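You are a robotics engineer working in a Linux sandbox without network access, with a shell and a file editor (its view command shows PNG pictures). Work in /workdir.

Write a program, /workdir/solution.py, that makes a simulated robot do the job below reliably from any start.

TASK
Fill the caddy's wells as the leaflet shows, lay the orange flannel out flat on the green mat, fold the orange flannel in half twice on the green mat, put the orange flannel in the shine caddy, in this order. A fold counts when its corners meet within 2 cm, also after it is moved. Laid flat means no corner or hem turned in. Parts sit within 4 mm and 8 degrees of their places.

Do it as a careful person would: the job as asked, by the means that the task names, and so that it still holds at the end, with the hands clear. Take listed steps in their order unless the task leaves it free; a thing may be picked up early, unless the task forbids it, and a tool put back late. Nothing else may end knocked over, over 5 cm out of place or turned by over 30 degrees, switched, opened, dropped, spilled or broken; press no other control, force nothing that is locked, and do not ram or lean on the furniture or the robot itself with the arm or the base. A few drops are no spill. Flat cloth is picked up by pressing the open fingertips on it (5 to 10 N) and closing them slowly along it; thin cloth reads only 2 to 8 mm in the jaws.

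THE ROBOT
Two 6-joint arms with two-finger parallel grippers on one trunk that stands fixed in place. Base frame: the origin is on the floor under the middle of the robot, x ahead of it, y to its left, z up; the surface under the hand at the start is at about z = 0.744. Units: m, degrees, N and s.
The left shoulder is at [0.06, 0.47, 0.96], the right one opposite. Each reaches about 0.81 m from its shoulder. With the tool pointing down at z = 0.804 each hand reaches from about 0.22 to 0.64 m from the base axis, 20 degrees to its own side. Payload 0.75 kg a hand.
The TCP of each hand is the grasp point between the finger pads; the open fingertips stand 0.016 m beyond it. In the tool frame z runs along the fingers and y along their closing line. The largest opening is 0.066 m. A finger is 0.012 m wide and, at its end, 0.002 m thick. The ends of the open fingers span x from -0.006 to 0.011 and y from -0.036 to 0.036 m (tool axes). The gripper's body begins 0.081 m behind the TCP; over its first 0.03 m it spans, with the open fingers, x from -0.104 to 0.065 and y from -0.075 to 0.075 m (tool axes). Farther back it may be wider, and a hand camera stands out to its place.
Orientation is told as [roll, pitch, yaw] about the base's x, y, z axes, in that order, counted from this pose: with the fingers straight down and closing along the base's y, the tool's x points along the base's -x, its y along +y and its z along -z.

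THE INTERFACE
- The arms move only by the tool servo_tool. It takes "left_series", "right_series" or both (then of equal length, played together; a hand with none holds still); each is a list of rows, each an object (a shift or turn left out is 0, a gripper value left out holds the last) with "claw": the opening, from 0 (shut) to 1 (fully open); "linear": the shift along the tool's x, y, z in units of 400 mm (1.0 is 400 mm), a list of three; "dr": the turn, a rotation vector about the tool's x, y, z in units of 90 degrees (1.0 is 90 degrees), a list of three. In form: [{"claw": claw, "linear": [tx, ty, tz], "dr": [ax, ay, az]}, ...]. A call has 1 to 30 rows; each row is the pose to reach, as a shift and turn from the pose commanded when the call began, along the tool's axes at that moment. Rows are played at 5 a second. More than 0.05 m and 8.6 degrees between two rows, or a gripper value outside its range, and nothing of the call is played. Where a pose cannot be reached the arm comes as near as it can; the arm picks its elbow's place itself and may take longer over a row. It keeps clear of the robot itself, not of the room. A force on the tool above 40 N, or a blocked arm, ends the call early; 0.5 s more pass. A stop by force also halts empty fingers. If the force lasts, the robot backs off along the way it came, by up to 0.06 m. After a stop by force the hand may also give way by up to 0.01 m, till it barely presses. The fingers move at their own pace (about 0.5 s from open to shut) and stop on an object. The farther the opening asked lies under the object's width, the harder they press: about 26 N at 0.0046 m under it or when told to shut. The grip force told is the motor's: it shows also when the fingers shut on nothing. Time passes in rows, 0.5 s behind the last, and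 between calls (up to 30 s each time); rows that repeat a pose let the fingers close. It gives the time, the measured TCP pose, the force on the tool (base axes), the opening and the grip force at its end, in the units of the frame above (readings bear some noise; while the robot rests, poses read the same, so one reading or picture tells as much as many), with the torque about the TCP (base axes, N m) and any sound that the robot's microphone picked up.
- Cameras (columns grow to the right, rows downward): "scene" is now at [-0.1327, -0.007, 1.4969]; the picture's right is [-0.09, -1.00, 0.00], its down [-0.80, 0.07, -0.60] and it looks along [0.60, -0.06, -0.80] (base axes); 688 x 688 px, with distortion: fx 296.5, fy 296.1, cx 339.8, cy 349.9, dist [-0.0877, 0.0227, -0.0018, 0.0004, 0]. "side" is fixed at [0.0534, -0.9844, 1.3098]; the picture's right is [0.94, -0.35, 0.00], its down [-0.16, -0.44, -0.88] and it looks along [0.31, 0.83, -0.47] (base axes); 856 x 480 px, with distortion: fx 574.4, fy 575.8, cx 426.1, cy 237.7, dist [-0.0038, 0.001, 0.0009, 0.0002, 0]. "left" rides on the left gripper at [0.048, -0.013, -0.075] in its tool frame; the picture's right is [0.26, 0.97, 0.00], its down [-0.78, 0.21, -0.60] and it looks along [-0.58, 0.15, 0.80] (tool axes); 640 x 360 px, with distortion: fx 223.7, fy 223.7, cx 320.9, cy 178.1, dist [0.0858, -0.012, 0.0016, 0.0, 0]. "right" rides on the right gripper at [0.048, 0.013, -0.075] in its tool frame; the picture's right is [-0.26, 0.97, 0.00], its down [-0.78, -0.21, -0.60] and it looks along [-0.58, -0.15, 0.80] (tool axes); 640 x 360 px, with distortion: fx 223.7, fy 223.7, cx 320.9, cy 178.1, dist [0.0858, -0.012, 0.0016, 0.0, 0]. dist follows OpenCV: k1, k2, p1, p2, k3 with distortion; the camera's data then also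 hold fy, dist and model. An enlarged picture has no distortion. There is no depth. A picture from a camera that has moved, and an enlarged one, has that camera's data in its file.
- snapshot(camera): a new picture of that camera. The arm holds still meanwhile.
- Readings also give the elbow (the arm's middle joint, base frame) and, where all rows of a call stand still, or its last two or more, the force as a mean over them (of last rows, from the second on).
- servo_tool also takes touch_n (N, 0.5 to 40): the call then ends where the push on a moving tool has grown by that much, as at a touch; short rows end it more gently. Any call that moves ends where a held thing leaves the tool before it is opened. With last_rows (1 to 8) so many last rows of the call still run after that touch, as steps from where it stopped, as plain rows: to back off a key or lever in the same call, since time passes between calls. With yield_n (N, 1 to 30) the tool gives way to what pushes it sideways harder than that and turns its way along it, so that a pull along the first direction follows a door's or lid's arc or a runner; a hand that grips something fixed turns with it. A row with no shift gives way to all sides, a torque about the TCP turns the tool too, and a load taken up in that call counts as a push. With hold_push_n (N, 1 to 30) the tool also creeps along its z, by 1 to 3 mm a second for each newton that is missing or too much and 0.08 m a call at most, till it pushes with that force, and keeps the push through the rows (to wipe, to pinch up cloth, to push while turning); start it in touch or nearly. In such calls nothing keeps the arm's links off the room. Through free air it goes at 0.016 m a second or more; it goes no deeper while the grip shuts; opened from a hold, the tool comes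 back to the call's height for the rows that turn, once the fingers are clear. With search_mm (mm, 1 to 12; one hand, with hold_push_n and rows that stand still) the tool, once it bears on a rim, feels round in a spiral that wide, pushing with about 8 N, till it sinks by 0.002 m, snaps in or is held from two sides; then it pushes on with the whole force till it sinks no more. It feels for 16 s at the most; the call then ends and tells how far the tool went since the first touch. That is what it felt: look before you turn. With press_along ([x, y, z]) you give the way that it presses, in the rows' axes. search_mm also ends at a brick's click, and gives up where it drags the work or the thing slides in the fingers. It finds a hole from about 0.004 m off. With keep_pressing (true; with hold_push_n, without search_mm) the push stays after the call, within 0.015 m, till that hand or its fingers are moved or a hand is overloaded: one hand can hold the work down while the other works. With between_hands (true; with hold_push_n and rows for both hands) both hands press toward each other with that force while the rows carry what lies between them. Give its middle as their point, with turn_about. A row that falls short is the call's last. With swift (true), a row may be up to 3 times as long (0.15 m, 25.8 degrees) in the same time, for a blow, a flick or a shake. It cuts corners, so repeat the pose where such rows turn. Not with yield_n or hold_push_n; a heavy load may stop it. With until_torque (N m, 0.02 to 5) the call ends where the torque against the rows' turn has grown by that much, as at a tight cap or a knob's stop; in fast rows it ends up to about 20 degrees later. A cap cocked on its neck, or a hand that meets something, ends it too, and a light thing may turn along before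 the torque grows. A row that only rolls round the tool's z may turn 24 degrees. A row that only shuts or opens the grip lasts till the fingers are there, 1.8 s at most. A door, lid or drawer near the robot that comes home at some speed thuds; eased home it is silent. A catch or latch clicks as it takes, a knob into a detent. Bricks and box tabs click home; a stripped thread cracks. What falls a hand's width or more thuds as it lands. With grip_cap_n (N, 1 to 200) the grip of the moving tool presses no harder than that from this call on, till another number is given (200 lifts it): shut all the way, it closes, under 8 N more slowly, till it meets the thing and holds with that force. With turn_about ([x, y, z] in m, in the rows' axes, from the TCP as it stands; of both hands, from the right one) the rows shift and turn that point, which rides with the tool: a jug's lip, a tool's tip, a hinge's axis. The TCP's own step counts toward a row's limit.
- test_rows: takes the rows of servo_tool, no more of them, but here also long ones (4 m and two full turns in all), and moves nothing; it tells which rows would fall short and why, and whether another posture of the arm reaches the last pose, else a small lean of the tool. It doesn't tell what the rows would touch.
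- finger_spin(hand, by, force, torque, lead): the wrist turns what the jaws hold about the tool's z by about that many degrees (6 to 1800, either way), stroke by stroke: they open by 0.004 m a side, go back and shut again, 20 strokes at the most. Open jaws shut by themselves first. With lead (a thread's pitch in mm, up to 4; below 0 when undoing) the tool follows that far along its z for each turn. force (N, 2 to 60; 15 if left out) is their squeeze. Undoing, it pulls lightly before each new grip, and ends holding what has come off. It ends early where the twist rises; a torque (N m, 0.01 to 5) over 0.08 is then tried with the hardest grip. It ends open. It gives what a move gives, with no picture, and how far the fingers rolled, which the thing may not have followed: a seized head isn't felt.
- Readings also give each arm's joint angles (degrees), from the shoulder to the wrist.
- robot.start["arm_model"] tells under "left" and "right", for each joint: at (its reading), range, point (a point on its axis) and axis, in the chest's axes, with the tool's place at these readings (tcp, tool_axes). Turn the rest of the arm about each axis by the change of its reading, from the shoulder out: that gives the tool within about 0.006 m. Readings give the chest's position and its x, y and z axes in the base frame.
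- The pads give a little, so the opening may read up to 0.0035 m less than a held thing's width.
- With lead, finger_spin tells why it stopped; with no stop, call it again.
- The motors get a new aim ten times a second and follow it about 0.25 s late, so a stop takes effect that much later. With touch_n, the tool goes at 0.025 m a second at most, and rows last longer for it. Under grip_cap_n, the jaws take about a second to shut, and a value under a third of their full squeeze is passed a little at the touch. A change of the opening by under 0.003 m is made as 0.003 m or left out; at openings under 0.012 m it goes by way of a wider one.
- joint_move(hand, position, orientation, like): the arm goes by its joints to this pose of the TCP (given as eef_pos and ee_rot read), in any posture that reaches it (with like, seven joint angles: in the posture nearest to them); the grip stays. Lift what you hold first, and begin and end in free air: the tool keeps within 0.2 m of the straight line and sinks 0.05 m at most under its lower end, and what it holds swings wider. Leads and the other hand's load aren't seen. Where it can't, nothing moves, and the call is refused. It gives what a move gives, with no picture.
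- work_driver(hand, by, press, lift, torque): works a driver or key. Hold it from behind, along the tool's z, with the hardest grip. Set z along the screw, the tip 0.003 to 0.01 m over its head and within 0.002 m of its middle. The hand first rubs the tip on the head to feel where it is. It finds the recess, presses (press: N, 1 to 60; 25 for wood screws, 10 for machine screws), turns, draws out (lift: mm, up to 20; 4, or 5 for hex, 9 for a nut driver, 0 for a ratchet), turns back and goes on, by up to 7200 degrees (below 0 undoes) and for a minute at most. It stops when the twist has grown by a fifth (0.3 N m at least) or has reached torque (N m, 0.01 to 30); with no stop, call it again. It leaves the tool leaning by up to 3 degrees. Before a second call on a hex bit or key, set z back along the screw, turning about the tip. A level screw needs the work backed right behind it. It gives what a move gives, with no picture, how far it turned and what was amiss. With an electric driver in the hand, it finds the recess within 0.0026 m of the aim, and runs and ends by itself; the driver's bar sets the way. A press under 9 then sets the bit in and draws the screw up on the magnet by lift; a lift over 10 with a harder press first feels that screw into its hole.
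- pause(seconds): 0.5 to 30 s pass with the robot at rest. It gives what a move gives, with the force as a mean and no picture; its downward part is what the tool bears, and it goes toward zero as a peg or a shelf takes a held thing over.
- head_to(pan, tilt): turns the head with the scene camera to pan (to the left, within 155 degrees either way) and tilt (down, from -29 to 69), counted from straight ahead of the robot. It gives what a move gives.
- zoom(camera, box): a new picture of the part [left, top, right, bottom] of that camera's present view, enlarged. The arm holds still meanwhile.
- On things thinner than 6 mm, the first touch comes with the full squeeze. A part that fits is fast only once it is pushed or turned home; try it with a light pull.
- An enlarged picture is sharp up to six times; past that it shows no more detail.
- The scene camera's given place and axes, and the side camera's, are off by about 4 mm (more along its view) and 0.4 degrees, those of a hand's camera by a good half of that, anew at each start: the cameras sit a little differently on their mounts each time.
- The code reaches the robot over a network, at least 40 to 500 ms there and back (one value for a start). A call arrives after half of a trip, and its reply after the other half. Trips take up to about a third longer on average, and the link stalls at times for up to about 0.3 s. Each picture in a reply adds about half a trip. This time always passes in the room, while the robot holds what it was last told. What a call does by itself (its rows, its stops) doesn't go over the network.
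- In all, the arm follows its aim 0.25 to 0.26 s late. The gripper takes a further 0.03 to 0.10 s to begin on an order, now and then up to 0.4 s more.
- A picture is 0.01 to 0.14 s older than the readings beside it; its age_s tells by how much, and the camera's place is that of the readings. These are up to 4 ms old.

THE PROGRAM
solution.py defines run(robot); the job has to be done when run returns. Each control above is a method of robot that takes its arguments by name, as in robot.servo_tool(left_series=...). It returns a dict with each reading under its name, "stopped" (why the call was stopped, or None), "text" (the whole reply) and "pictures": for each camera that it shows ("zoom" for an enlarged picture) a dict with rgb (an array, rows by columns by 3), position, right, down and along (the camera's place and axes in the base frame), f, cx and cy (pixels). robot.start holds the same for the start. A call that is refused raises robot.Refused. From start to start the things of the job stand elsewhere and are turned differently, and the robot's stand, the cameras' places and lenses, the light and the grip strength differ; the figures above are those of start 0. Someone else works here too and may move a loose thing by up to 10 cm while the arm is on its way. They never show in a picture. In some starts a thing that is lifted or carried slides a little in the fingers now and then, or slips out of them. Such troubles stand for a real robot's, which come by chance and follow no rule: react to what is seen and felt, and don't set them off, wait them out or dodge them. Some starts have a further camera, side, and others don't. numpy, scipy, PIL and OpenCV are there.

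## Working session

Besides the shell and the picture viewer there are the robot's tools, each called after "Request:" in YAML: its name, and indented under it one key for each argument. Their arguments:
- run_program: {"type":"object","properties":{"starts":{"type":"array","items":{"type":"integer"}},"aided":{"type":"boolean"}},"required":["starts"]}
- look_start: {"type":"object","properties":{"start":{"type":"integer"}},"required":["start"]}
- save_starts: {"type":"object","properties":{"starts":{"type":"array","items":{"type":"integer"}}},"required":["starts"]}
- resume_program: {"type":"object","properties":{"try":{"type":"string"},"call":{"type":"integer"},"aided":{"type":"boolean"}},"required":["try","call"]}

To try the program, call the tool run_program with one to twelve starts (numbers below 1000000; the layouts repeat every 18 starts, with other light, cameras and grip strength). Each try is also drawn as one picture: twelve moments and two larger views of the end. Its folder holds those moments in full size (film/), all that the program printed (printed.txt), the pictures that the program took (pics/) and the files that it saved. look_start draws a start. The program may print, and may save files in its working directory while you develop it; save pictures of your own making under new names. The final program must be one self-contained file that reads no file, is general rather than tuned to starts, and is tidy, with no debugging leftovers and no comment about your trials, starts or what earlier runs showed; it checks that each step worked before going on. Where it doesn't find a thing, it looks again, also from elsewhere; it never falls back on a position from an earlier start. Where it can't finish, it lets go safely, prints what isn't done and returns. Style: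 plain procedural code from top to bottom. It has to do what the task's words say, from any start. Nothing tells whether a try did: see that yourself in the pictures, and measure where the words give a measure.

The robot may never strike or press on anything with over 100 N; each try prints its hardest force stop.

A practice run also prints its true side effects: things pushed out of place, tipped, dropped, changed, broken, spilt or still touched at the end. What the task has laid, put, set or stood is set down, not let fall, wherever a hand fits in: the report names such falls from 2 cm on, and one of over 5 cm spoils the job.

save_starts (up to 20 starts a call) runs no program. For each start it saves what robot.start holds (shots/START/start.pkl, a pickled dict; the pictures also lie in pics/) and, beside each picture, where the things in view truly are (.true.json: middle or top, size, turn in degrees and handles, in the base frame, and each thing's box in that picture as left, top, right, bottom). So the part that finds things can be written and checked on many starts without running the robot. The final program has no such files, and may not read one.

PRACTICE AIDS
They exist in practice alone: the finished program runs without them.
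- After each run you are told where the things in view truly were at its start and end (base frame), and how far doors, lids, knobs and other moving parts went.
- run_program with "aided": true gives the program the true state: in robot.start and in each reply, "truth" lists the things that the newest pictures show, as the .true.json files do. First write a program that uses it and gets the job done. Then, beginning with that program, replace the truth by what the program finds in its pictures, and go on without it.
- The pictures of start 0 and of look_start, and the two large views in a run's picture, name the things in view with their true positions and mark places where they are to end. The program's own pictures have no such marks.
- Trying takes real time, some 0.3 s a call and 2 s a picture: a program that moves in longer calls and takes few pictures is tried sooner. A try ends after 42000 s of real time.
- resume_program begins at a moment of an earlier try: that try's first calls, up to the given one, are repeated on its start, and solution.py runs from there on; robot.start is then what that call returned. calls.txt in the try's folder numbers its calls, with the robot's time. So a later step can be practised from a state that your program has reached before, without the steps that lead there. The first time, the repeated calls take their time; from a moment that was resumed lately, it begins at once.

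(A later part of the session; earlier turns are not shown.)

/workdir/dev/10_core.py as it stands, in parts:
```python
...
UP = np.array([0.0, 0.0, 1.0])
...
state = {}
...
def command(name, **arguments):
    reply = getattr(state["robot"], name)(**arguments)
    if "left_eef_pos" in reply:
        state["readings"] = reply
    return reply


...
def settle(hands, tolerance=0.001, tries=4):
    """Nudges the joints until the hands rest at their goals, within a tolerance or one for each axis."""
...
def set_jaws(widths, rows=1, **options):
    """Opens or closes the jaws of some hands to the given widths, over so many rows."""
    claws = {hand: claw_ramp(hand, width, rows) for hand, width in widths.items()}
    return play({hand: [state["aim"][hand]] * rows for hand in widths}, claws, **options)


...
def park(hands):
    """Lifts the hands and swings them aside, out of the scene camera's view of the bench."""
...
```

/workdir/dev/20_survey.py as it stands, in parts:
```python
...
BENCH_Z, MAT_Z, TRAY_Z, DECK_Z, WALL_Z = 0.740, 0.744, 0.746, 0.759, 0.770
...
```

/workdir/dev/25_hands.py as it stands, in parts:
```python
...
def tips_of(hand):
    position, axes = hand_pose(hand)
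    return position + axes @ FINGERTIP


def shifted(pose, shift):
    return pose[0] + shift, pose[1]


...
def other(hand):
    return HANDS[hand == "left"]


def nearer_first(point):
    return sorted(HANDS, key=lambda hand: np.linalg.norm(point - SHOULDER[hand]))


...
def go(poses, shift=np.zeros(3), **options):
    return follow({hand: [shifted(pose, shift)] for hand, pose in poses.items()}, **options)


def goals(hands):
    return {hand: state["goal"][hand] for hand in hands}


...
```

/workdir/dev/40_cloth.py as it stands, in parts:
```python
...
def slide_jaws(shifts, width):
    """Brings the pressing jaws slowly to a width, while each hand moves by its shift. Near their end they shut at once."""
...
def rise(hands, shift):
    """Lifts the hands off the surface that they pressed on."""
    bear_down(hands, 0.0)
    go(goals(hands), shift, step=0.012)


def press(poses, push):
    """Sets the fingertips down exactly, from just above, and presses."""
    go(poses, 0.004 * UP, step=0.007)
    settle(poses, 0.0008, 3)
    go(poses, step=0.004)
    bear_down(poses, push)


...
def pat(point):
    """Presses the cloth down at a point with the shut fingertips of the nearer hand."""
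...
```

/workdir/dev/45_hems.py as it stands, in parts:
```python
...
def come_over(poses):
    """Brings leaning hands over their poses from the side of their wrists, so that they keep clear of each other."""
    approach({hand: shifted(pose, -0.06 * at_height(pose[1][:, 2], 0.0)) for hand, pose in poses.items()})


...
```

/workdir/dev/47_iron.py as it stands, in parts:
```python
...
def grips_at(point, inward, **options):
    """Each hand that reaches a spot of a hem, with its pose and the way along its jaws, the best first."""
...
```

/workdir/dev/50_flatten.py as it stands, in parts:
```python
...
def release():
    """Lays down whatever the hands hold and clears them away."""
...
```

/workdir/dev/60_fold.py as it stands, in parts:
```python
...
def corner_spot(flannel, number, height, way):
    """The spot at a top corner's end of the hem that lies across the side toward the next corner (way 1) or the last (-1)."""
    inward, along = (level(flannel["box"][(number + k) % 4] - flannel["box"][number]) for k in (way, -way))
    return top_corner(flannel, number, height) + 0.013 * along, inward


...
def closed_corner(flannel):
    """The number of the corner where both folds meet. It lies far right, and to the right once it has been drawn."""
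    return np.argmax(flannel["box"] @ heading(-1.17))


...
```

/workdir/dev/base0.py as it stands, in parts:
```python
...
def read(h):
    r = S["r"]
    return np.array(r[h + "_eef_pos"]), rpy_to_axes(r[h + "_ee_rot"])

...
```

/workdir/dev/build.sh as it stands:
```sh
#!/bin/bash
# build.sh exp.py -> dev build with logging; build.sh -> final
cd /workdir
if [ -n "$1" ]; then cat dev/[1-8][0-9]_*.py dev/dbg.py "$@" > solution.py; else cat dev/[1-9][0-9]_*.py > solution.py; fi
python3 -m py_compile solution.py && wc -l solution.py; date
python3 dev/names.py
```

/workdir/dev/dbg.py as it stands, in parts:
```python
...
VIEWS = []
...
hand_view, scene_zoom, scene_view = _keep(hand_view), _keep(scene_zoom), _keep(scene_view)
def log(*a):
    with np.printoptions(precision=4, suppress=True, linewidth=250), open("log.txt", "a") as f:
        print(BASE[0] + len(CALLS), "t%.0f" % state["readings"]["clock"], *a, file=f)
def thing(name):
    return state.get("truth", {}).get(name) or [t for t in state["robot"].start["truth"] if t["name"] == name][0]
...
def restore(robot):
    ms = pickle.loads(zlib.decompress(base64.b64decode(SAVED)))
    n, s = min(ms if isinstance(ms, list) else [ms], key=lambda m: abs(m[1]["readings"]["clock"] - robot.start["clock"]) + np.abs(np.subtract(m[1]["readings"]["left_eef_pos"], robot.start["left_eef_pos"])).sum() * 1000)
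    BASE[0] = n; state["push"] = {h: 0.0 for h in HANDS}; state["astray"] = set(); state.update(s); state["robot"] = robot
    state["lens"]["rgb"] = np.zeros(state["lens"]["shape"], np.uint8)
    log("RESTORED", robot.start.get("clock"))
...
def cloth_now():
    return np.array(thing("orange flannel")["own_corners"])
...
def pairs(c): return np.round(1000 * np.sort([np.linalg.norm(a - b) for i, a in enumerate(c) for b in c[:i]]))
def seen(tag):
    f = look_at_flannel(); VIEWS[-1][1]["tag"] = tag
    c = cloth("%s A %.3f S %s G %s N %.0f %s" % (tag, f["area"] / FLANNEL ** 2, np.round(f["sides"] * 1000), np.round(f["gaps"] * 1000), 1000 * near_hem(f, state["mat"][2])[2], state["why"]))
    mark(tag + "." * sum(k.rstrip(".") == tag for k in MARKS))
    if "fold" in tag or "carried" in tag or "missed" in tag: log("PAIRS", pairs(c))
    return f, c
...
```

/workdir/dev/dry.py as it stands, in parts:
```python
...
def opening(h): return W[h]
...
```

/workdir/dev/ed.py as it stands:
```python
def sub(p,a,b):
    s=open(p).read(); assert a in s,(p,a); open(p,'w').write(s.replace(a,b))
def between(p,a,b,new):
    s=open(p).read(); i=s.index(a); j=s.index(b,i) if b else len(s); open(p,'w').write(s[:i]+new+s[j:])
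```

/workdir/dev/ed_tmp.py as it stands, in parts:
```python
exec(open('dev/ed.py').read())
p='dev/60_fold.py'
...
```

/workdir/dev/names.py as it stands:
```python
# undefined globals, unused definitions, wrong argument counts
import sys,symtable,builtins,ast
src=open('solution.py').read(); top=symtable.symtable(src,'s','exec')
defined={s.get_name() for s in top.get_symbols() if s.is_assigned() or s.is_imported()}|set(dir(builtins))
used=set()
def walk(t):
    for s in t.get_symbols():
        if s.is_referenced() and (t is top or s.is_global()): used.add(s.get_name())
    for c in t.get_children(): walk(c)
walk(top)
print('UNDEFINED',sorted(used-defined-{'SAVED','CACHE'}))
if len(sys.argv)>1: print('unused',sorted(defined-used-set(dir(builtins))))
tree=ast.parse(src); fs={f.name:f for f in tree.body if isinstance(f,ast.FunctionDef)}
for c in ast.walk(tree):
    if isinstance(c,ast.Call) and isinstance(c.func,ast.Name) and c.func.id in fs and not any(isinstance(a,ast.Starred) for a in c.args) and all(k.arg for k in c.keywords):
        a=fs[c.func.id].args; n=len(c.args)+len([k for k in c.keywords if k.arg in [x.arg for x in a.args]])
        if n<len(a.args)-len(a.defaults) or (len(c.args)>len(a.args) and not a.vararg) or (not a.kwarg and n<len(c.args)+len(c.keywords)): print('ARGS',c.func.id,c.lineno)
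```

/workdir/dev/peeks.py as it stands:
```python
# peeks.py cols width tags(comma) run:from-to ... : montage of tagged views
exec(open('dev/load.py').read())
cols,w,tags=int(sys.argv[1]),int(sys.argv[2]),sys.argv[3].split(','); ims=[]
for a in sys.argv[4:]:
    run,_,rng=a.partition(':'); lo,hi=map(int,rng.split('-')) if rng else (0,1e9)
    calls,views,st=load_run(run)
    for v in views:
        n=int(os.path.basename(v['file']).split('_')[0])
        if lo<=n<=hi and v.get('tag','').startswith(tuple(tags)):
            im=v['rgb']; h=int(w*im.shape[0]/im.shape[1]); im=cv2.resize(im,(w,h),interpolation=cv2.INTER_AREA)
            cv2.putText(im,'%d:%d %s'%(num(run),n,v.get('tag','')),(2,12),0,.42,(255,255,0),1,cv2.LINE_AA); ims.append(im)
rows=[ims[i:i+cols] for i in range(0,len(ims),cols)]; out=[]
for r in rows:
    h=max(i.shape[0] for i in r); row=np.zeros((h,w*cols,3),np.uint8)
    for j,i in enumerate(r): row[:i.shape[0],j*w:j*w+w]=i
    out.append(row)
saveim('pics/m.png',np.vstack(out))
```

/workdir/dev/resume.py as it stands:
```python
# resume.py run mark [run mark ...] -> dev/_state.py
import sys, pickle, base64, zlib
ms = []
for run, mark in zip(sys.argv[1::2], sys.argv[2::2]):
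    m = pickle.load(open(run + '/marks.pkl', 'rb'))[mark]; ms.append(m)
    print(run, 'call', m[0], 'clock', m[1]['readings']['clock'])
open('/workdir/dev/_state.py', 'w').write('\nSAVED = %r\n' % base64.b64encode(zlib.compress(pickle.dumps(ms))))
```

```bash
cd /workdir && python3 dev/resume.py runs/112_start22 "look turned fold" runs/112_start31 "look turned fold" runs/112_start7 "look turned fold" runs/112_start14 "look turned fold" && cat >> dev/dbg.py <<'EOF'
def snap(hand, tag):
    hand_view(hand, (140, 30, 500, 270)); VIEWS[-1][1]["tag"] = "s " + tag
    c = cloth_now(); log("SNAP %-8s" % tag, "w %.0f" % (1000 * opening(hand)), "tips", np.round(1000 * (tips_of(hand) - np.r_[state["mat"][:2] - thing("green mat")["top"][:2], MAT_Z])), *[np.round(1000 * (p - [0, 0, MAT_Z])).astype(int) for p in c], pairs(c)[-1])
EOF
cat > dev/e57.py <<'EOF'

def after(tag):
    release()
    return seen("look " + tag)[0]

def crimp2(point, inward, wide=0.038, narrow=0.022, again=0.044, depth=0.023, push=8.0, roll=0.0):
    for hand, pose, way in itertools.islice(grips_at(point, inward, depth=depth, roll=roll), 1):
        park([other(hand)])
        come_over({hand: shifted(pose, 0.02 * way)})
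        go({hand: pose}, 0.02 * way + 0.028 * UP, step=0.02, jaws=wide)
        settle([hand], 0.0015, 1)
        snap(hand, "over")
        press({hand: pose}, push)
        snap(hand, "press")
        set_jaws({hand: narrow}, 6)
        snap(hand, "ridge")
        set_jaws({hand: again}, 8)
        snap(hand, "again")
        rise([hand], 0.03 * UP)
        snap(hand, "up")
        go(goals([hand]), 0.03 * UP)

@guarded
def run(robot):
    restore(robot)
    f = after("start fold")
    crimp2(*corner_spot(f, closed_corner(f) - 2, 0.007, 1))
    f = after("crimped fold")
    crimp2(*corner_spot(f, closed_corner(f) - 2, 0.007, -1))
    f = after("crimped fold")
EOF
dev/build.sh dev/_state.py dev/e57.py
```

```text
runs/112_start22 call 465 clock 727.0
runs/112_start31 call 528 clock 843.8
runs/112_start7 call 578 clock 918.4
runs/112_start14 call 491 clock 788.8
2677 solution.py
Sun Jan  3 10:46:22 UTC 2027
UNDEFINED []
```

Request:
resume_program:
  try: "112_start22"
  call: 465
  aided: true

```text
start 22: the program ran to its end; ended at 784 s after 47 calls; force stops 0; side effects: none; picture: runs/113_start22/film.png
truly, at the start (base frame, m): wax tin middle [0.343, 0.172, 0.753], turned 34.0 degrees; dauber middle [0.35, 0.304, 0.779], turned 171.0 degrees; cream jar middle [0.47, 0.357, 0.764], turned -118.0 degrees; edge dye bottle middle [0.453, 0.156, 0.777], turned -59.0 degrees; orange flannel middle [0.635, 0.193, 0.757], its own corners [[0.657, 0.172, 0.741], [0.649, 0.104, 0.758], [0.65, 0.091, 0.761], [0.579, 0.271, 0.741]], 29% lying open; green mat top [0.495, -0.135, 0.744], turned -90.0 degrees; caddy top [0.525, -0.46, 0.746], turned -90.0 degrees; steel shank middle [0.43, 0.473, 0.76], turned 0.0 degrees; heel dowel middle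 [0.522, 0.475, 0.769], turned 0.0 degrees; heel dowel middle [0.567, 0.475, 0.769], turned 0.0 degrees; rubber top piece middle [0.394, 0.535, 0.762], turned 0.0 degrees; cork filler middle [0.497, 0.536, 0.76], turned 0.0 degrees
truly, at the end (base frame, m): wax tin middle [0.382, -0.378, 0.759], turned -20.0 degrees; dauber middle [0.382, -0.441, 0.785], turned 148.0 degrees; cream jar middle [0.381, -0.497, 0.77], turned 68.0 degrees; edge dye bottle middle [0.382, -0.554, 0.783], turned 160.0 degrees; orange flannel middle [0.416, -0.091, 0.749], its own corners [[0.344, -0.036, 0.749], [0.34, -0.036, 0.752], [0.339, -0.041, 0.764], [0.346, -0.038, 0.747]], 26% lying open; green mat top [0.495, -0.135, 0.744], turned -90.0 degrees; caddy top [0.525, -0.46, 0.746], turned -90.0 degrees; dark heel lift middle [0.394, 0.623, 0.761], turned 0.0 degrees; rubber top piece middle [0.394, 0.535, 0.762], turned 0.0 degrees; steel shank middle [0.43, 0.473, 0.76], turned 0.0 degrees; dark heel lift middle [0.494, 0.623, 0.761], turned 0.0 degrees; cork filler middle [0.497, 0.536, 0.76], turned 0.0 degrees; leather sole middle [0.495, 0.723, 0.768], turned 0.0 degrees; parts board middle [0.495, 0.615, 0.756], turned -90.0 degrees; shine caddy middle [0.485, -0.46, 0.756], turned -90.0 degrees; heel dowel middle [0.522, 0.475, 0.769], turned 0.0 degrees
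```

Request:
resume_program:
  try: "112_start31"
  call: 528
  aided: true

```text
start 31: the program ran to its end; ended at 908 s after 48 calls; force stops 0; side effects: none; picture: runs/114_start31/film.png
truly, at the start (base frame, m): wax tin middle [0.392, 0.175, 0.753], turned -165.0 degrees; dauber middle [0.297, 0.221, 0.779], turned -165.0 degrees; cream jar middle [0.405, 0.387, 0.764], turned 174.0 degrees; edge dye bottle middle [0.305, 0.151, 0.777], turned 132.0 degrees; orange flannel middle [0.583, 0.25, 0.759], its own corners [[0.606, 0.224, 0.741], [0.567, 0.163, 0.763], [0.607, 0.157, 0.741], [0.512, 0.289, 0.741]], 28% lying open; green mat top [0.445, -0.085, 0.744], turned -90.0 degrees; caddy top [0.475, -0.41, 0.746], turned -90.0 degrees; heel dowel middle [0.472, 0.525, 0.769], turned 0.0 degrees; heel dowel middle [0.517, 0.525, 0.769], turned 0.0 degrees; steel shank middle [0.38, 0.523, 0.76], turned 0.0 degrees; cork filler middle [0.447, 0.586, 0.76], turned 0.0 degrees; rubber top piece middle [0.344, 0.585, 0.762], turned 0.0 degrees; toe plate middle [0.541, 0.585, 0.761], turned 0.0 degrees; shine caddy middle [0.435, -0.41, 0.756], turned -90.0 degrees
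truly, at the end (base frame, m): wax tin middle [0.323, -0.326, 0.759], turned 124.0 degrees; dauber middle [0.319, -0.389, 0.785], turned -165.0 degrees; cream jar middle [0.318, -0.446, 0.77], turned -19.0 degrees; edge dye bottle middle [0.316, -0.504, 0.783], turned -12.0 degrees; orange flannel middle [0.382, -0.078, 0.749], its own corners [[0.311, -0.016, 0.752], [0.317, -0.011, 0.749], [0.32, -0.015, 0.745], [0.31, -0.026, 0.758]], 27% lying open; green mat top [0.445, -0.085, 0.744], turned -90.0 degrees; caddy top [0.462, -0.411, 0.746], turned -91.0 degrees; rubber top piece middle [0.344, 0.585, 0.762], turned 0.0 degrees; dark heel lift middle [0.344, 0.673, 0.761], turned 0.0 degrees; steel shank middle [0.38, 0.523, 0.76], turned 0.0 degrees; cork filler middle [0.447, 0.586, 0.76], turned 0.0 degrees; dark heel lift middle [0.444, 0.673, 0.761], turned 0.0 degrees; parts board middle [0.445, 0.665, 0.756], turned -90.0 degrees; heel dowel middle [0.472, 0.525, 0.769], turned 0.0 degrees; leather sole middle [0.445, 0.773, 0.768], turned 0.0 degrees; heel dowel middle [0.517, 0.525, 0.769], turned 0.0 degrees
```

```bash
cd /workdir; grep -h "SNAP\|CRIMP" runs/11[34]_start*/log.txt | cut -c1-200; python3 dev/peeks.py 5 360 "s " runs/113_start22 runs/114_start31
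```

```text
471 t734 SNAP over     w 38 tips [363. -82.  30.] [352 -36   6] [349 -36   8] [348 -45  23] [353 -38   4] 21.0
478 t740 SNAP press    w 38 tips [363. -60.   6.] [349 -33   1] [346 -33   2] [344 -36   3] [350 -35   0] 7.0
480 t742 SNAP ridge    w 21 tips [362. -60.   6.] [348 -38   1] [345 -38   3] [344 -46   3] [350 -40   0] 9.0
482 t746 SNAP again    w 44 tips [363. -59.   6.] [349 -33   1] [346 -32   3] [344 -37   4] [351 -35   1] 8.0
485 t749 SNAP up       w 44 tips [361. -60.  34.] [348 -33   6] [345 -33   8] [343 -39  18] [350 -36   4] 16.0
493 t763 SNAP over     w 38 tips [387. -43.  31.] [348 -33   6] [345 -33   8] [343 -39  18] [350 -36   4] 16.0
500 t769 SNAP press    w 38 tips [367. -46.   6.] [344 -35   1] [340 -35   2] [337 -39   3] [345 -38   0] 9.0
502 t772 SNAP ridge    w 25 tips [369. -44.   6.] [347 -34   1] [344 -34   2] [345 -37   3] [348 -37   0] 5.0
504 t774 SNAP again    w 44 tips [369. -44.   7.] [345 -34   2] [341 -34   2] [339 -37   3] [346 -37   1] 7.0
507 t777 SNAP up       w 44 tips [368. -45.  33.] [344 -36   5] [340 -36   8] [339 -41  20] [346 -38   3] 19.0
534 t851 SNAP over     w 38 tips [332. -58.  33.] [321 -15  10] [327 -10   7] [328 -13   1] [325 -27  17] 21.0
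541 t858 SNAP press    w 38 tips [331. -41.   6.] [320 -15   2] [326 -10   1] [328 -14   0] [321 -23   3] 14.0
543 t861 SNAP ridge    w 25 tips [333. -40.   7.] [321 -15   5] [328 -11   3] [329 -15   1] [323 -28   3] 18.0
545 t864 SNAP again    w 42 tips [332. -40.   7.] [320 -16   3] [327 -12   2] [329 -15   1] [324 -25  14] 18.0
548 t868 SNAP up       w 44 tips [333. -38.  36.] [320 -15   9] [327 -10   6] [328 -14   1] [322 -25  15] 19.0
557 t884 SNAP over     w 40 tips [363. -32.  32.] [320 -15   9] [327 -10   6] [328 -14   1] [322 -25  15] 19.0
564 t892 SNAP press    w 38 tips [340. -30.   6.] [310 -16   2] [317 -11   1] [319 -15   0] [308 -25   4] 17.0
566 t895 SNAP ridge    w 25 tips [342. -29.   7.] [316 -15   4] [322 -11   2] [324 -15   1] [317 -23   5] 13.0
568 t898 SNAP again    w 44 tips [342. -29.   7.] [311 -15   2] [318 -11   2] [320 -15   1] [308 -25   4] 17.0
571 t901 SNAP up       w 44 tips [342. -28.  36.] [311 -16   8] [317 -11   5] [320 -15   1] [310 -26  14] 20.0
```

View /workdir/pics/m.png

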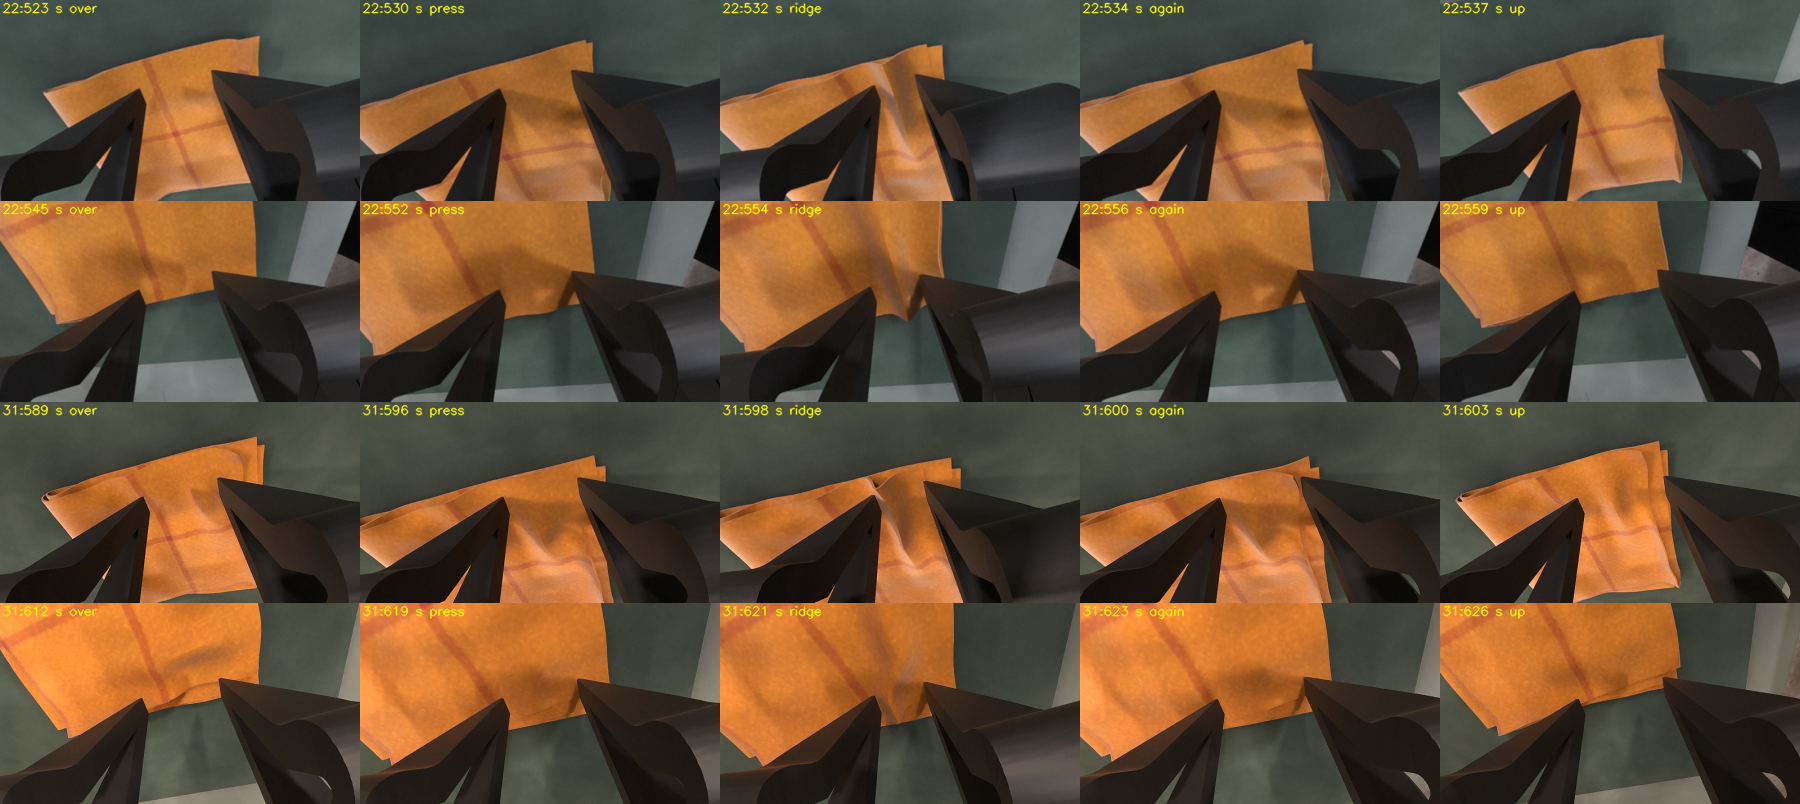

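```bash
cd /workdir && python3 - <<'EOF'
exec(open('dev/ed.py').read())
p='dev/e57.py'; s=open(p).read(); s=s[:s.index('    crimp2(*corner_spot(f, closed_corner(f) - 2, 0.007, 1))')]
s+='''    crimp2(*corner_spot(f, closed_corner(f) - 2, 0.007, 1), narrow=0.0, wide=0.04)
    f = after("crimped fold")
    crimp2(*corner_spot(f, closed_corner(f) - 2, 0.007, 1), narrow=0.0, wide=0.04)
    f = after("crimped fold")
'''
open(p,'w').write(s)
EOF
dev/build.sh dev/_state.py dev/e57.py; sed -n 244,322p dev/10_core.py
```

```text
2677 solution.py
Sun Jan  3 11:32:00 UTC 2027
UNDEFINED []
def follow(paths, step=0.03, swing=False, jaws=None, widths=None, **options):
    """Takes the hands together through lists of true poses, at most step metres a row.

    With jaws, their opening changes evenly to that width on the way; widths gives an opening for each row."""
    aims = {hand: [] for hand in paths}
    for leg in range(len(next(iter(paths.values())))):
        ends = {hand: (state["goal"][hand], path[leg]) for hand, path in paths.items()}
        count = 1
        for hand, (start, end) in ends.items():
            middle = blend(hand, start, end, 0.5, swing)
            for a, b in ((start, middle), (middle, end)):
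                count = max(count, math.ceil(2 * np.linalg.norm(b[0] - a[0]) / step - 1e-6),
                            math.ceil(2 * np.linalg.norm(turn_between(a[1], b[1])) / 0.11))
        for hand, (start, end) in ends.items():
            last = readings_for(hand, *start)
            for row in range(1, count + 1):
                q = readings_for(hand, *blend(hand, start, end, row / count, swing))
                state["going"][hand] = np.clip(state["going"][hand] + (q - last) / 0.002, -1, 1)
                aims[hand].append(motor_aim(hand, q, state["going"][hand]))
                last = q
            state["goal"][hand] = end
    aims = short_rows(aims)
    rows = len(next(iter(aims.values())))
    claws = {} if jaws is None else {hand: claw_ramp(hand, jaws, rows) for hand in aims}
    if widths is not None:
        claws = {hand: np.r_[widths, [widths[-1]] * rows][:rows] / FULL_OPENING for hand in aims}
    for first in range(0, rows, 30):
        reply = play({hand: poses[first:first + 30] for hand, poses in aims.items()},
                     {hand: ramp[first:first + 30] for hand, ramp in claws.items()}, **options)
        if reply["stopped"]:
            break
    return reply


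def claw_ramp(hand, width, rows):
    return np.linspace(opening(hand), width, rows + 1)[1:] / FULL_OPENING


def short_rows(aims):
    """Splits the rows that would be too long to be played."""
    split = {hand: [] for hand in aims}
    for row in range(len(next(iter(aims.values())))):
        ends = {hand: (poses[row - 1] if row else state["aim"][hand], poses[row]) for hand, poses in aims.items()}
        count = math.ceil(max(max(np.linalg.norm(b[0] - a[0]) / 0.049, np.linalg.norm(turn_between(a[1], b[1])) / 0.147,
                                  1.0) for a, b in ends.values()))
        for hand, (start, end) in ends.items():
            split[hand] += [blend(hand, start, end, (k + 1) / count, False) for k in range(count)]
    return split


def move(hand, position, axes=None, **options):
    return follow({hand: [(position, state["goal"][hand][1] if axes is None else axes)]}, **options)


def settle(hands, tolerance=0.001, tries=4):
    """Nudges the joints until the hands rest at their goals, within a tolerance or one for each axis."""
    for _ in range(tries):
        aims = {}
        for hand in hands:
            if np.linalg.norm((hand_pose(hand)[0] - state["goal"][hand][0]) / tolerance) > 1:
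                wanted = readings_for(hand, *state["goal"][hand])
                miss = wanted - read_joints(hand)
                miss[np.abs(miss) < 0.0006] = 0.0
                reverse = miss * state["going"][hand] < 0
                state["trim"][hand] = np.clip(state["trim"][hand] + np.where(reverse, 0.5, 1.0) * miss, -0.04, 0.04)
                state["going"][hand] = np.where(miss != 0, np.sign(miss) * np.where(reverse, 0.7, 1.0),
                                                state["going"][hand])
                aims[hand] = [motor_aim(hand, wanted, state["going"][hand])]
        if not aims:
            break
        play(short_rows(aims))


def set_jaws(widths, rows=1, **options):
    """Opens or closes the jaws of some hands to the given widths, over so many rows."""
    claws = {hand: claw_ramp(hand, width, rows) for hand, width in widths.items()}
    return play({hand: [state["aim"][hand]] * rows for hand in widths}, claws, **options)
```

Request:
resume_program:
  try: "112_start22"
  call: 465
  aided: true

```text
start 22: the program ran to its end; ended at 784 s after 47 calls; force stops 0; side effects: none; picture: runs/115_start22/film.png
truly, at the start (base frame, m): wax tin middle [0.343, 0.172, 0.753], turned 34.0 degrees; dauber middle [0.35, 0.304, 0.779], turned 171.0 degrees; cream jar middle [0.47, 0.357, 0.764], turned -118.0 degrees; edge dye bottle middle [0.453, 0.156, 0.777], turned -59.0 degrees; orange flannel middle [0.635, 0.193, 0.757], its own corners [[0.657, 0.172, 0.741], [0.649, 0.104, 0.758], [0.65, 0.091, 0.761], [0.579, 0.271, 0.741]], 29% lying open; green mat top [0.495, -0.135, 0.744], turned -90.0 degrees; caddy top [0.525, -0.46, 0.746], turned -90.0 degrees; steel shank middle [0.43, 0.473, 0.76],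 turned 0.0 degrees; heel dowel middle [0.522, 0.475, 0.769], turned 0.0 degrees; heel dowel middle [0.567, 0.475, 0.769], turned 0.0 degrees; rubber top piece middle [0.394, 0.535, 0.762], turned 0.0 degrees; cork filler middle [0.497, 0.536, 0.76], turned 0.0 degrees
truly, at the end (base frame, m): wax tin middle [0.382, -0.378, 0.759], turned -20.0 degrees; dauber middle [0.382, -0.441, 0.785], turned 148.0 degrees; cream jar middle [0.381, -0.497, 0.77], turned 68.0 degrees; edge dye bottle middle [0.382, -0.554, 0.783], turned 160.0 degrees; orange flannel middle [0.414, -0.087, 0.749], its own corners [[0.345, -0.03, 0.749], [0.341, -0.029, 0.752], [0.339, -0.035, 0.761], [0.347, -0.032, 0.747]], 26% lying open; green mat top [0.495, -0.135, 0.744], turned -90.0 degrees; caddy top [0.525, -0.46, 0.746], turned -90.0 degrees; dark heel lift middle [0.394, 0.623, 0.761], turned 0.0 degrees; rubber top piece middle [0.394, 0.535, 0.762], turned 0.0 degrees; steel shank middle [0.43, 0.473, 0.76], turned 0.0 degrees; dark heel lift middle [0.494, 0.623, 0.761], turned 0.0 degrees; cork filler middle [0.497, 0.536, 0.76], turned 0.0 degrees; leather sole middle [0.495, 0.723, 0.768], turned 0.0 degrees; parts board middle [0.495, 0.615, 0.756], turned -90.0 degrees; shine caddy middle [0.485, -0.46, 0.756], turned -90.0 degrees; heel dowel middle [0.522, 0.475, 0.769], turned 0.0 degrees
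```

Request:
resume_program:
  try: "112_start31"
  call: 528
  aided: true

```text
start 31: the program ran to its end; ended at 908 s after 43 calls; force stops 0; side effects: none; picture: runs/116_start31/film.png
truly, at the start (base frame, m): wax tin middle [0.392, 0.175, 0.753], turned -165.0 degrees; dauber middle [0.297, 0.221, 0.779], turned -165.0 degrees; cream jar middle [0.405, 0.387, 0.764], turned 174.0 degrees; edge dye bottle middle [0.305, 0.151, 0.777], turned 132.0 degrees; orange flannel middle [0.583, 0.25, 0.759], its own corners [[0.606, 0.224, 0.741], [0.567, 0.163, 0.763], [0.607, 0.157, 0.741], [0.512, 0.289, 0.741]], 28% lying open; green mat top [0.445, -0.085, 0.744], turned -90.0 degrees; caddy top [0.475, -0.41, 0.746], turned -90.0 degrees; heel dowel middle [0.472, 0.525, 0.769], turned 0.0 degrees; heel dowel middle [0.517, 0.525, 0.769], turned 0.0 degrees; steel shank middle [0.38, 0.523, 0.76], turned 0.0 degrees; cork filler middle [0.447, 0.586, 0.76], turned 0.0 degrees; rubber top piece middle [0.344, 0.585, 0.762], turned 0.0 degrees; toe plate middle [0.541, 0.585, 0.761], turned 0.0 degrees; shine caddy middle [0.435, -0.41, 0.756], turned -90.0 degrees
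truly, at the end (base frame, m): wax tin middle [0.323, -0.326, 0.759], turned 124.0 degrees; dauber middle [0.319, -0.389, 0.785], turned -165.0 degrees; cream jar middle [0.318, -0.446, 0.77], turned -19.0 degrees; edge dye bottle middle [0.316, -0.504, 0.783], turned -12.0 degrees; orange flannel middle [0.382, -0.089, 0.75], its own corners [[0.312, -0.027, 0.749], [0.331, -0.023, 0.75], [0.324, -0.026, 0.745], [0.315, -0.04, 0.761]], 25% lying open; green mat top [0.445, -0.085, 0.744], turned -90.0 degrees; caddy top [0.462, -0.411, 0.746], turned -91.0 degrees; rubber top piece middle [0.344, 0.585, 0.762], turned 0.0 degrees; dark heel lift middle [0.344, 0.673, 0.761], turned 0.0 degrees; steel shank middle [0.38, 0.523, 0.76], turned 0.0 degrees; cork filler middle [0.447, 0.586, 0.76], turned 0.0 degrees; dark heel lift middle [0.444, 0.673, 0.761], turned 0.0 degrees; parts board middle [0.445, 0.665, 0.756], turned -90.0 degrees; heel dowel middle [0.472, 0.525, 0.769], turned 0.0 degrees; leather sole middle [0.445, 0.773, 0.768], turned 0.0 degrees; heel dowel middle [0.517, 0.525, 0.769], turned 0.0 degrees
```

```bash
cd /workdir; grep -h "SNAP\|CRIMP\|STOPP" runs/11[56]_start*/log.txt | cut -c1-200; python3 dev/peeks.py 5 360 "s " runs/115_start22 runs/116_start31
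```

```text
471 t734 SNAP over     w 40 tips [363. -81.  31.] [352 -36   6] [349 -36   8] [348 -45  23] [353 -38   4] 21.0
478 t740 SNAP press    w 40 tips [363. -59.   6.] [350 -32   1] [347 -32   2] [345 -36   3] [352 -35   0] 8.0
479 t743 STOPPED servo_tool stopped in row 5 (right hand): the held thing left the tool; the commanded pose is now the measured one
480 t743 SNAP ridge    w 6 tips [363. -60.   6.] [351 -33   3] [348 -33   4] [346 -52   3] [352 -36   1] 20.0
482 t747 SNAP again    w 44 tips [363. -59.   7.] [351 -31   1] [348 -31   3] [345 -36   4] [353 -34   1] 9.0
485 t750 SNAP up       w 44 tips [362. -61.  34.] [350 -33   6] [347 -33   8] [345 -40  17] [352 -36   4] 15.0
494 t763 SNAP over     w 40 tips [363. -78.  30.] [350 -33   6] [347 -33   8] [345 -40  17] [352 -36   4] 15.0
500 t768 SNAP press    w 40 tips [361. -55.   6.] [345 -29   1] [342 -29   3] [339 -34   5] [347 -31   0] 10.0
501 t770 STOPPED servo_tool stopped in row 2 (right hand): the held thing left the tool; the commanded pose is now the measured one
502 t770 SNAP ridge    w 27 tips [361. -55.   6.] [346 -30   2] [343 -30   4] [339 -41   4] [347 -33   1] 13.0
504 t773 SNAP again    w 42 tips [362. -54.   7.] [346 -29   2] [343 -29   4] [339 -35   6] [348 -32   1] 11.0
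507 t777 SNAP up       w 45 tips [361. -55.  35.] [345 -30   5] [341 -29   8] [339 -35  17] [347 -32   3] 16.0
534 t851 SNAP over     w 40 tips [333. -58.  33.] [321 -15  10] [327 -10   7] [328 -13   1] [325 -27  17] 21.0
540 t858 SNAP press    w 40 tips [332. -42.   6.] [321 -16   2] [327 -12   1] [329 -16   0] [324 -26  12] 18.0
542 t861 SNAP ridge    w 3 tips [334. -42.   6.] [321 -30   2] [333   0   9] [332  -4   1] [326 -42  12] 43.0
544 t864 SNAP again    w 43 tips [332. -38.   6.] [320 -18   2] [330 -12   2] [331 -17   1] [320 -31  11] 23.0
547 t867 SNAP up       w 44 tips [330. -42.  33.] [316 -23   8] [325 -16   5] [326 -20   1] [318 -34  14] 21.0
555 t881 SNAP over     w 41 tips [332. -71.  32.] [316 -23   8] [325 -16   5] [326 -20   1] [318 -34  14] 21.0
560 t886 SNAP press    w 39 tips [330. -51.   6.] [313 -23   2] [323 -16   2] [324 -20   1] [315 -34  10] 21.0
562 t895 SNAP ridge    w 6 tips [331. -49.   6.] [316 -35   2] [345 -23  17] [336 -15   1] [317 -47   8] 38.0
564 t897 SNAP again    w 44 tips [330. -46.   6.] [315 -24   3] [336 -22   1] [328 -24   1] [316 -40  15] 30.0
567 t900 SNAP up       w 44 tips [329. -47.  33.] [312 -27   5] [331 -23   6] [324 -26   1] [315 -40  17] 26.0
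```

View /workdir/pics/m.png

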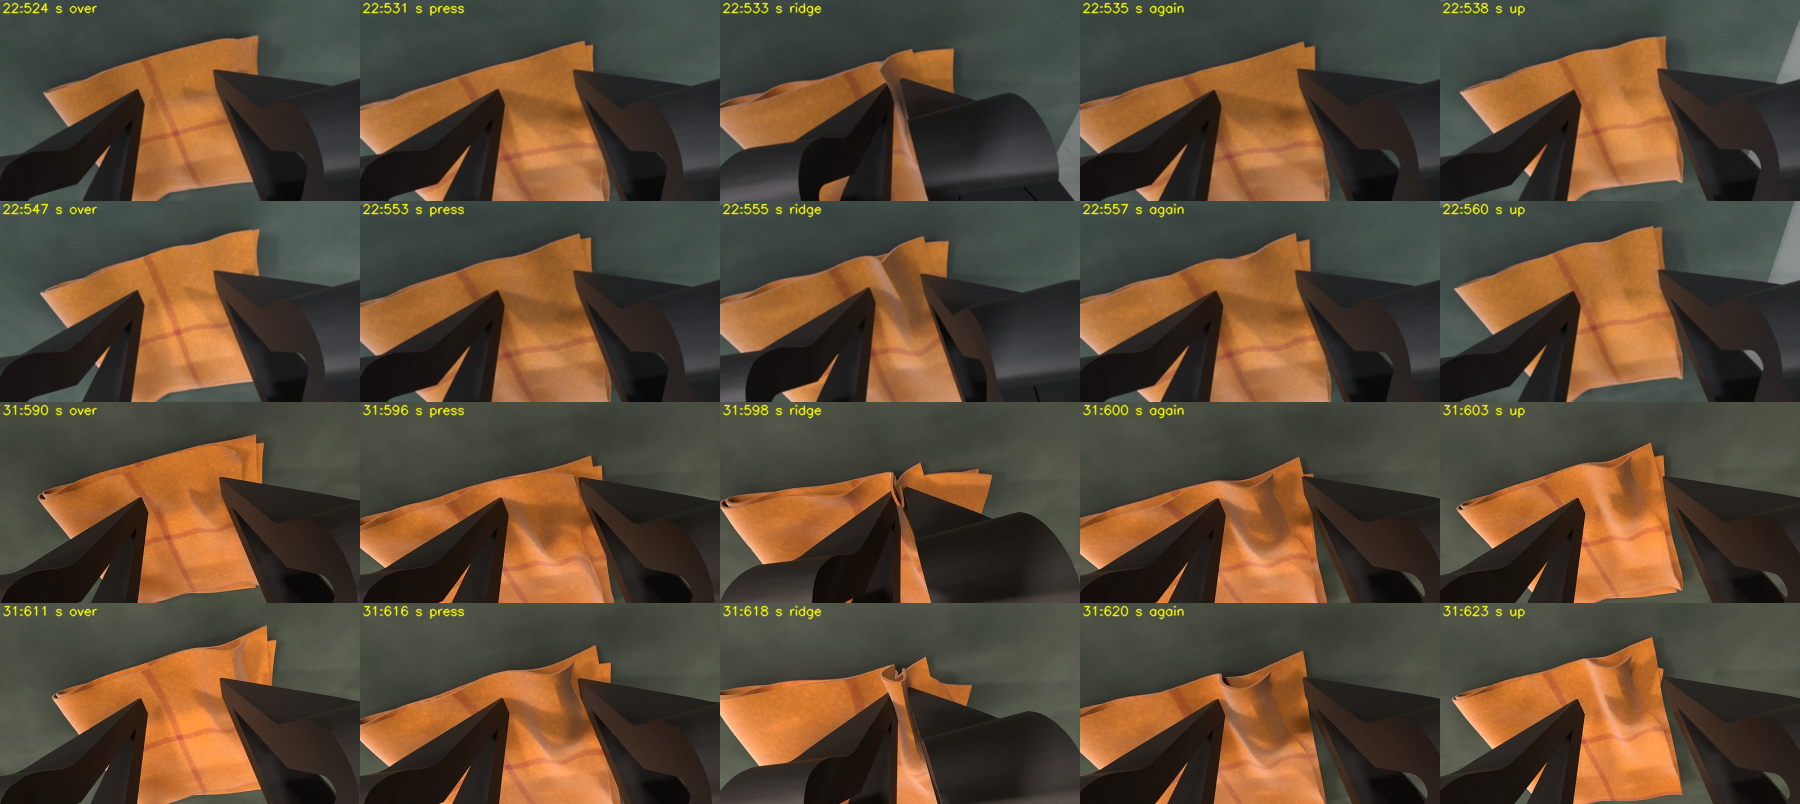

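```bash
cd /workdir && cat > dev/e57.py <<'EOF'

def after(tag):
    release()
    return seen("look " + tag)[0]

def crimp2(point, inward, wide=0.038, narrow=0.022, again=0.044, depth=0.023, push=8.0, roll=0.0):
    for hand, pose, way in itertools.islice(grips_at(point, inward, depth=depth, roll=roll), 1):
        park([other(hand)])
        come_over({hand: shifted(pose, 0.02 * way)})
        go({hand: pose}, 0.02 * way + 0.028 * UP, step=0.02, jaws=wide)
        settle([hand], 0.0015, 1)
        snap(hand, "over")
        press({hand: pose}, push)
        snap(hand, "press")
        slide_jaws({hand: (wide - narrow) / 2 * way}, narrow)
        command("pause", seconds=3)
        snap(hand, "ridge")
        rise([hand], 0.008 * UP)
        set_jaws({hand: again}, 8)
        snap(hand, "again")
        go(goals([hand]), 0.03 * UP)
        snap(hand, "up")
        go(goals([hand]), 0.03 * UP)

@guarded
def run(robot):
    restore(robot)
    f = after("start fold")
    p, inward = corner_spot(f, closed_corner(f) - 2, 0.007, 1)
    crimp2(p, inward, narrow=0.0, wide=0.034, depth=0.026, push=5.0)
    f = after("crimped fold")
    pat(p + 0.022 * inward)
    snap(nearer_first(p)[0], "patted")
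    f = after("crimped fold")
EOF
dev/build.sh dev/_state.py dev/e57.py
```

```text
2681 solution.py
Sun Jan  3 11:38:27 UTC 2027
UNDEFINED []
```

Request:
resume_program:
  try: "112_start22"
  call: 465
  aided: true

```text
start 22: the program ran to its end; ended at 779 s after 39 calls; force stops 0; side effects: none; picture: runs/117_start22/film.png
truly, at the start (base frame, m): wax tin middle [0.343, 0.172, 0.753], turned 34.0 degrees; dauber middle [0.35, 0.304, 0.779], turned 171.0 degrees; cream jar middle [0.47, 0.357, 0.764], turned -118.0 degrees; edge dye bottle middle [0.453, 0.156, 0.777], turned -59.0 degrees; orange flannel middle [0.635, 0.193, 0.757], its own corners [[0.657, 0.172, 0.741], [0.649, 0.104, 0.758], [0.65, 0.091, 0.761], [0.579, 0.271, 0.741]], 29% lying open; green mat top [0.495, -0.135, 0.744], turned -90.0 degrees; caddy top [0.525, -0.46, 0.746], turned -90.0 degrees; steel shank middle [0.43, 0.473, 0.76], turned 0.0 degrees; heel dowel middle [0.522, 0.475, 0.769], turned 0.0 degrees; heel dowel middle [0.567, 0.475, 0.769], turned 0.0 degrees; rubber top piece middle [0.394, 0.535, 0.762], turned 0.0 degrees; cork filler middle [0.497, 0.536, 0.76], turned 0.0 degrees
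truly, at the end (base frame, m): wax tin middle [0.382, -0.378, 0.759], turned -20.0 degrees; dauber middle [0.382, -0.441, 0.785], turned 148.0 degrees; cream jar middle [0.381, -0.497, 0.77], turned 68.0 degrees; edge dye bottle middle [0.382, -0.554, 0.783], turned 160.0 degrees; orange flannel middle [0.415, -0.097, 0.749], its own corners [[0.343, -0.044, 0.75], [0.339, -0.044, 0.753], [0.337, -0.059, 0.759], [0.344, -0.047, 0.748]], 27% lying open; green mat top [0.495, -0.135, 0.744], turned -90.0 degrees; caddy top [0.525, -0.46, 0.746], turned -90.0 degrees; dark heel lift middle [0.394, 0.623, 0.761], turned 0.0 degrees; rubber top piece middle [0.394, 0.535, 0.762], turned 0.0 degrees; steel shank middle [0.43, 0.473, 0.76], turned 0.0 degrees; dark heel lift middle [0.494, 0.623, 0.761], turned 0.0 degrees; cork filler middle [0.497, 0.536, 0.76], turned 0.0 degrees; leather sole middle [0.495, 0.723, 0.768], turned 0.0 degrees; parts board middle [0.495, 0.615, 0.756], turned -90.0 degrees; shine caddy middle [0.485, -0.46, 0.756], turned -90.0 degrees; heel dowel middle [0.522, 0.475, 0.769], turned 0.0 degrees
```

Request:
resume_program:
  try: "112_start31"
  call: 528
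  aided: true

```text
start 31: the program ran to its end; ended at 900 s after 39 calls; force stops 0; side effects: none; picture: runs/118_start31/film.png
truly, at the start (base frame, m): wax tin middle [0.392, 0.175, 0.753], turned -165.0 degrees; dauber middle [0.297, 0.221, 0.779], turned -165.0 degrees; cream jar middle [0.405, 0.387, 0.764], turned 174.0 degrees; edge dye bottle middle [0.305, 0.151, 0.777], turned 132.0 degrees; orange flannel middle [0.583, 0.25, 0.759], its own corners [[0.606, 0.224, 0.741], [0.567, 0.163, 0.763], [0.607, 0.157, 0.741], [0.512, 0.289, 0.741]], 28% lying open; green mat top [0.445, -0.085, 0.744], turned -90.0 degrees; caddy top [0.475, -0.41, 0.746], turned -90.0 degrees; heel dowel middle [0.472, 0.525, 0.769], turned 0.0 degrees; heel dowel middle [0.517, 0.525, 0.769], turned 0.0 degrees; steel shank middle [0.38, 0.523, 0.76], turned 0.0 degrees; cork filler middle [0.447, 0.586, 0.76], turned 0.0 degrees; rubber top piece middle [0.344, 0.585, 0.762], turned 0.0 degrees; toe plate middle [0.541, 0.585, 0.761], turned 0.0 degrees; shine caddy middle [0.435, -0.41, 0.756], turned -90.0 degrees
truly, at the end (base frame, m): wax tin middle [0.323, -0.326, 0.759], turned 124.0 degrees; dauber middle [0.319, -0.389, 0.785], turned -165.0 degrees; cream jar middle [0.318, -0.446, 0.77], turned -19.0 degrees; edge dye bottle middle [0.316, -0.504, 0.783], turned -12.0 degrees; orange flannel middle [0.388, -0.083, 0.749], its own corners [[0.321, -0.018, 0.755], [0.327, -0.013, 0.751], [0.328, -0.017, 0.745], [0.324, -0.035, 0.758]], 27% lying open; green mat top [0.445, -0.085, 0.744], turned -90.0 degrees; caddy top [0.462, -0.411, 0.746], turned -91.0 degrees; rubber top piece middle [0.344, 0.585, 0.762], turned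 0.0 degrees; dark heel lift middle [0.344, 0.673, 0.761], turned 0.0 degrees; steel shank middle [0.38, 0.523, 0.76], turned 0.0 degrees; cork filler middle [0.447, 0.586, 0.76], turned 0.0 degrees; dark heel lift middle [0.444, 0.673, 0.761], turned 0.0 degrees; parts board middle [0.445, 0.665, 0.756], turned -90.0 degrees; heel dowel middle [0.472, 0.525, 0.769], turned 0.0 degrees; leather sole middle [0.445, 0.773, 0.768], turned 0.0 degrees; heel dowel middle [0.517, 0.525, 0.769], turned 0.0 degrees
```

```bash
cd /workdir; grep -h "SNAP\|CRIMP\|STOPP" runs/11[78]_start*/log.txt | cut -c1-200; python3 dev/peeks.py 6 300 "s " runs/117_start22 runs/118_start31
```

```text
471 t734 SNAP over     w 34 tips [363. -85.  30.] [352 -36   6] [349 -36   8] [348 -45  23] [353 -38   4] 21.0
478 t740 SNAP press    w 34 tips [363. -61.   6.] [349 -32   2] [346 -32   3] [344 -35   4] [350 -35   1] 7.0
482 t748 SNAP ridge    w 2 tips [359. -76.   6.] [345 -45   4] [343 -44   7] [341 -66   5] [347 -47   2] 22.0
486 t753 SNAP again    w 44 tips [358. -79.  10.] [342 -44   5] [340 -43   7] [337 -57   9] [344 -46   3] 14.0
488 t754 SNAP up       w 44 tips [360. -77.  41.] [343 -44   6] [340 -43   8] [337 -57  13] [345 -46   4] 16.0
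501 t774 SNAP patted   w 0 tips [365. -60.  88.] [343 -44   6] [339 -44   9] [337 -59  15] [344 -47   4] 18.0
534 t851 SNAP over     w 34 tips [333. -62.  34.] [321 -15  10] [327 -10   7] [328 -13   1] [325 -27  17] 21.0
541 t858 SNAP press    w 34 tips [331. -44.   7.] [320 -14   3] [326  -9   2] [328 -13   0] [322 -22   3] 14.0
545 t866 SNAP ridge    w 2 tips [332. -62.   7.] [320 -23  12] [326 -17   9] [327 -20   1] [323 -52   8] 35.0
549 t872 SNAP again    w 44 tips [332. -64.  13.] [319 -20  11] [326 -15   7] [327 -19   1] [323 -38  14] 24.0
551 t873 SNAP up       w 44 tips [333. -63.  43.] [319 -20  11] [326 -15   7] [327 -19   1] [323 -38  14] 24.0
564 t894 SNAP patted   w 0 tips [334. -42.  89.] [321 -18  11] [327 -13   7] [328 -17   1] [324 -35  14] 23.0
```

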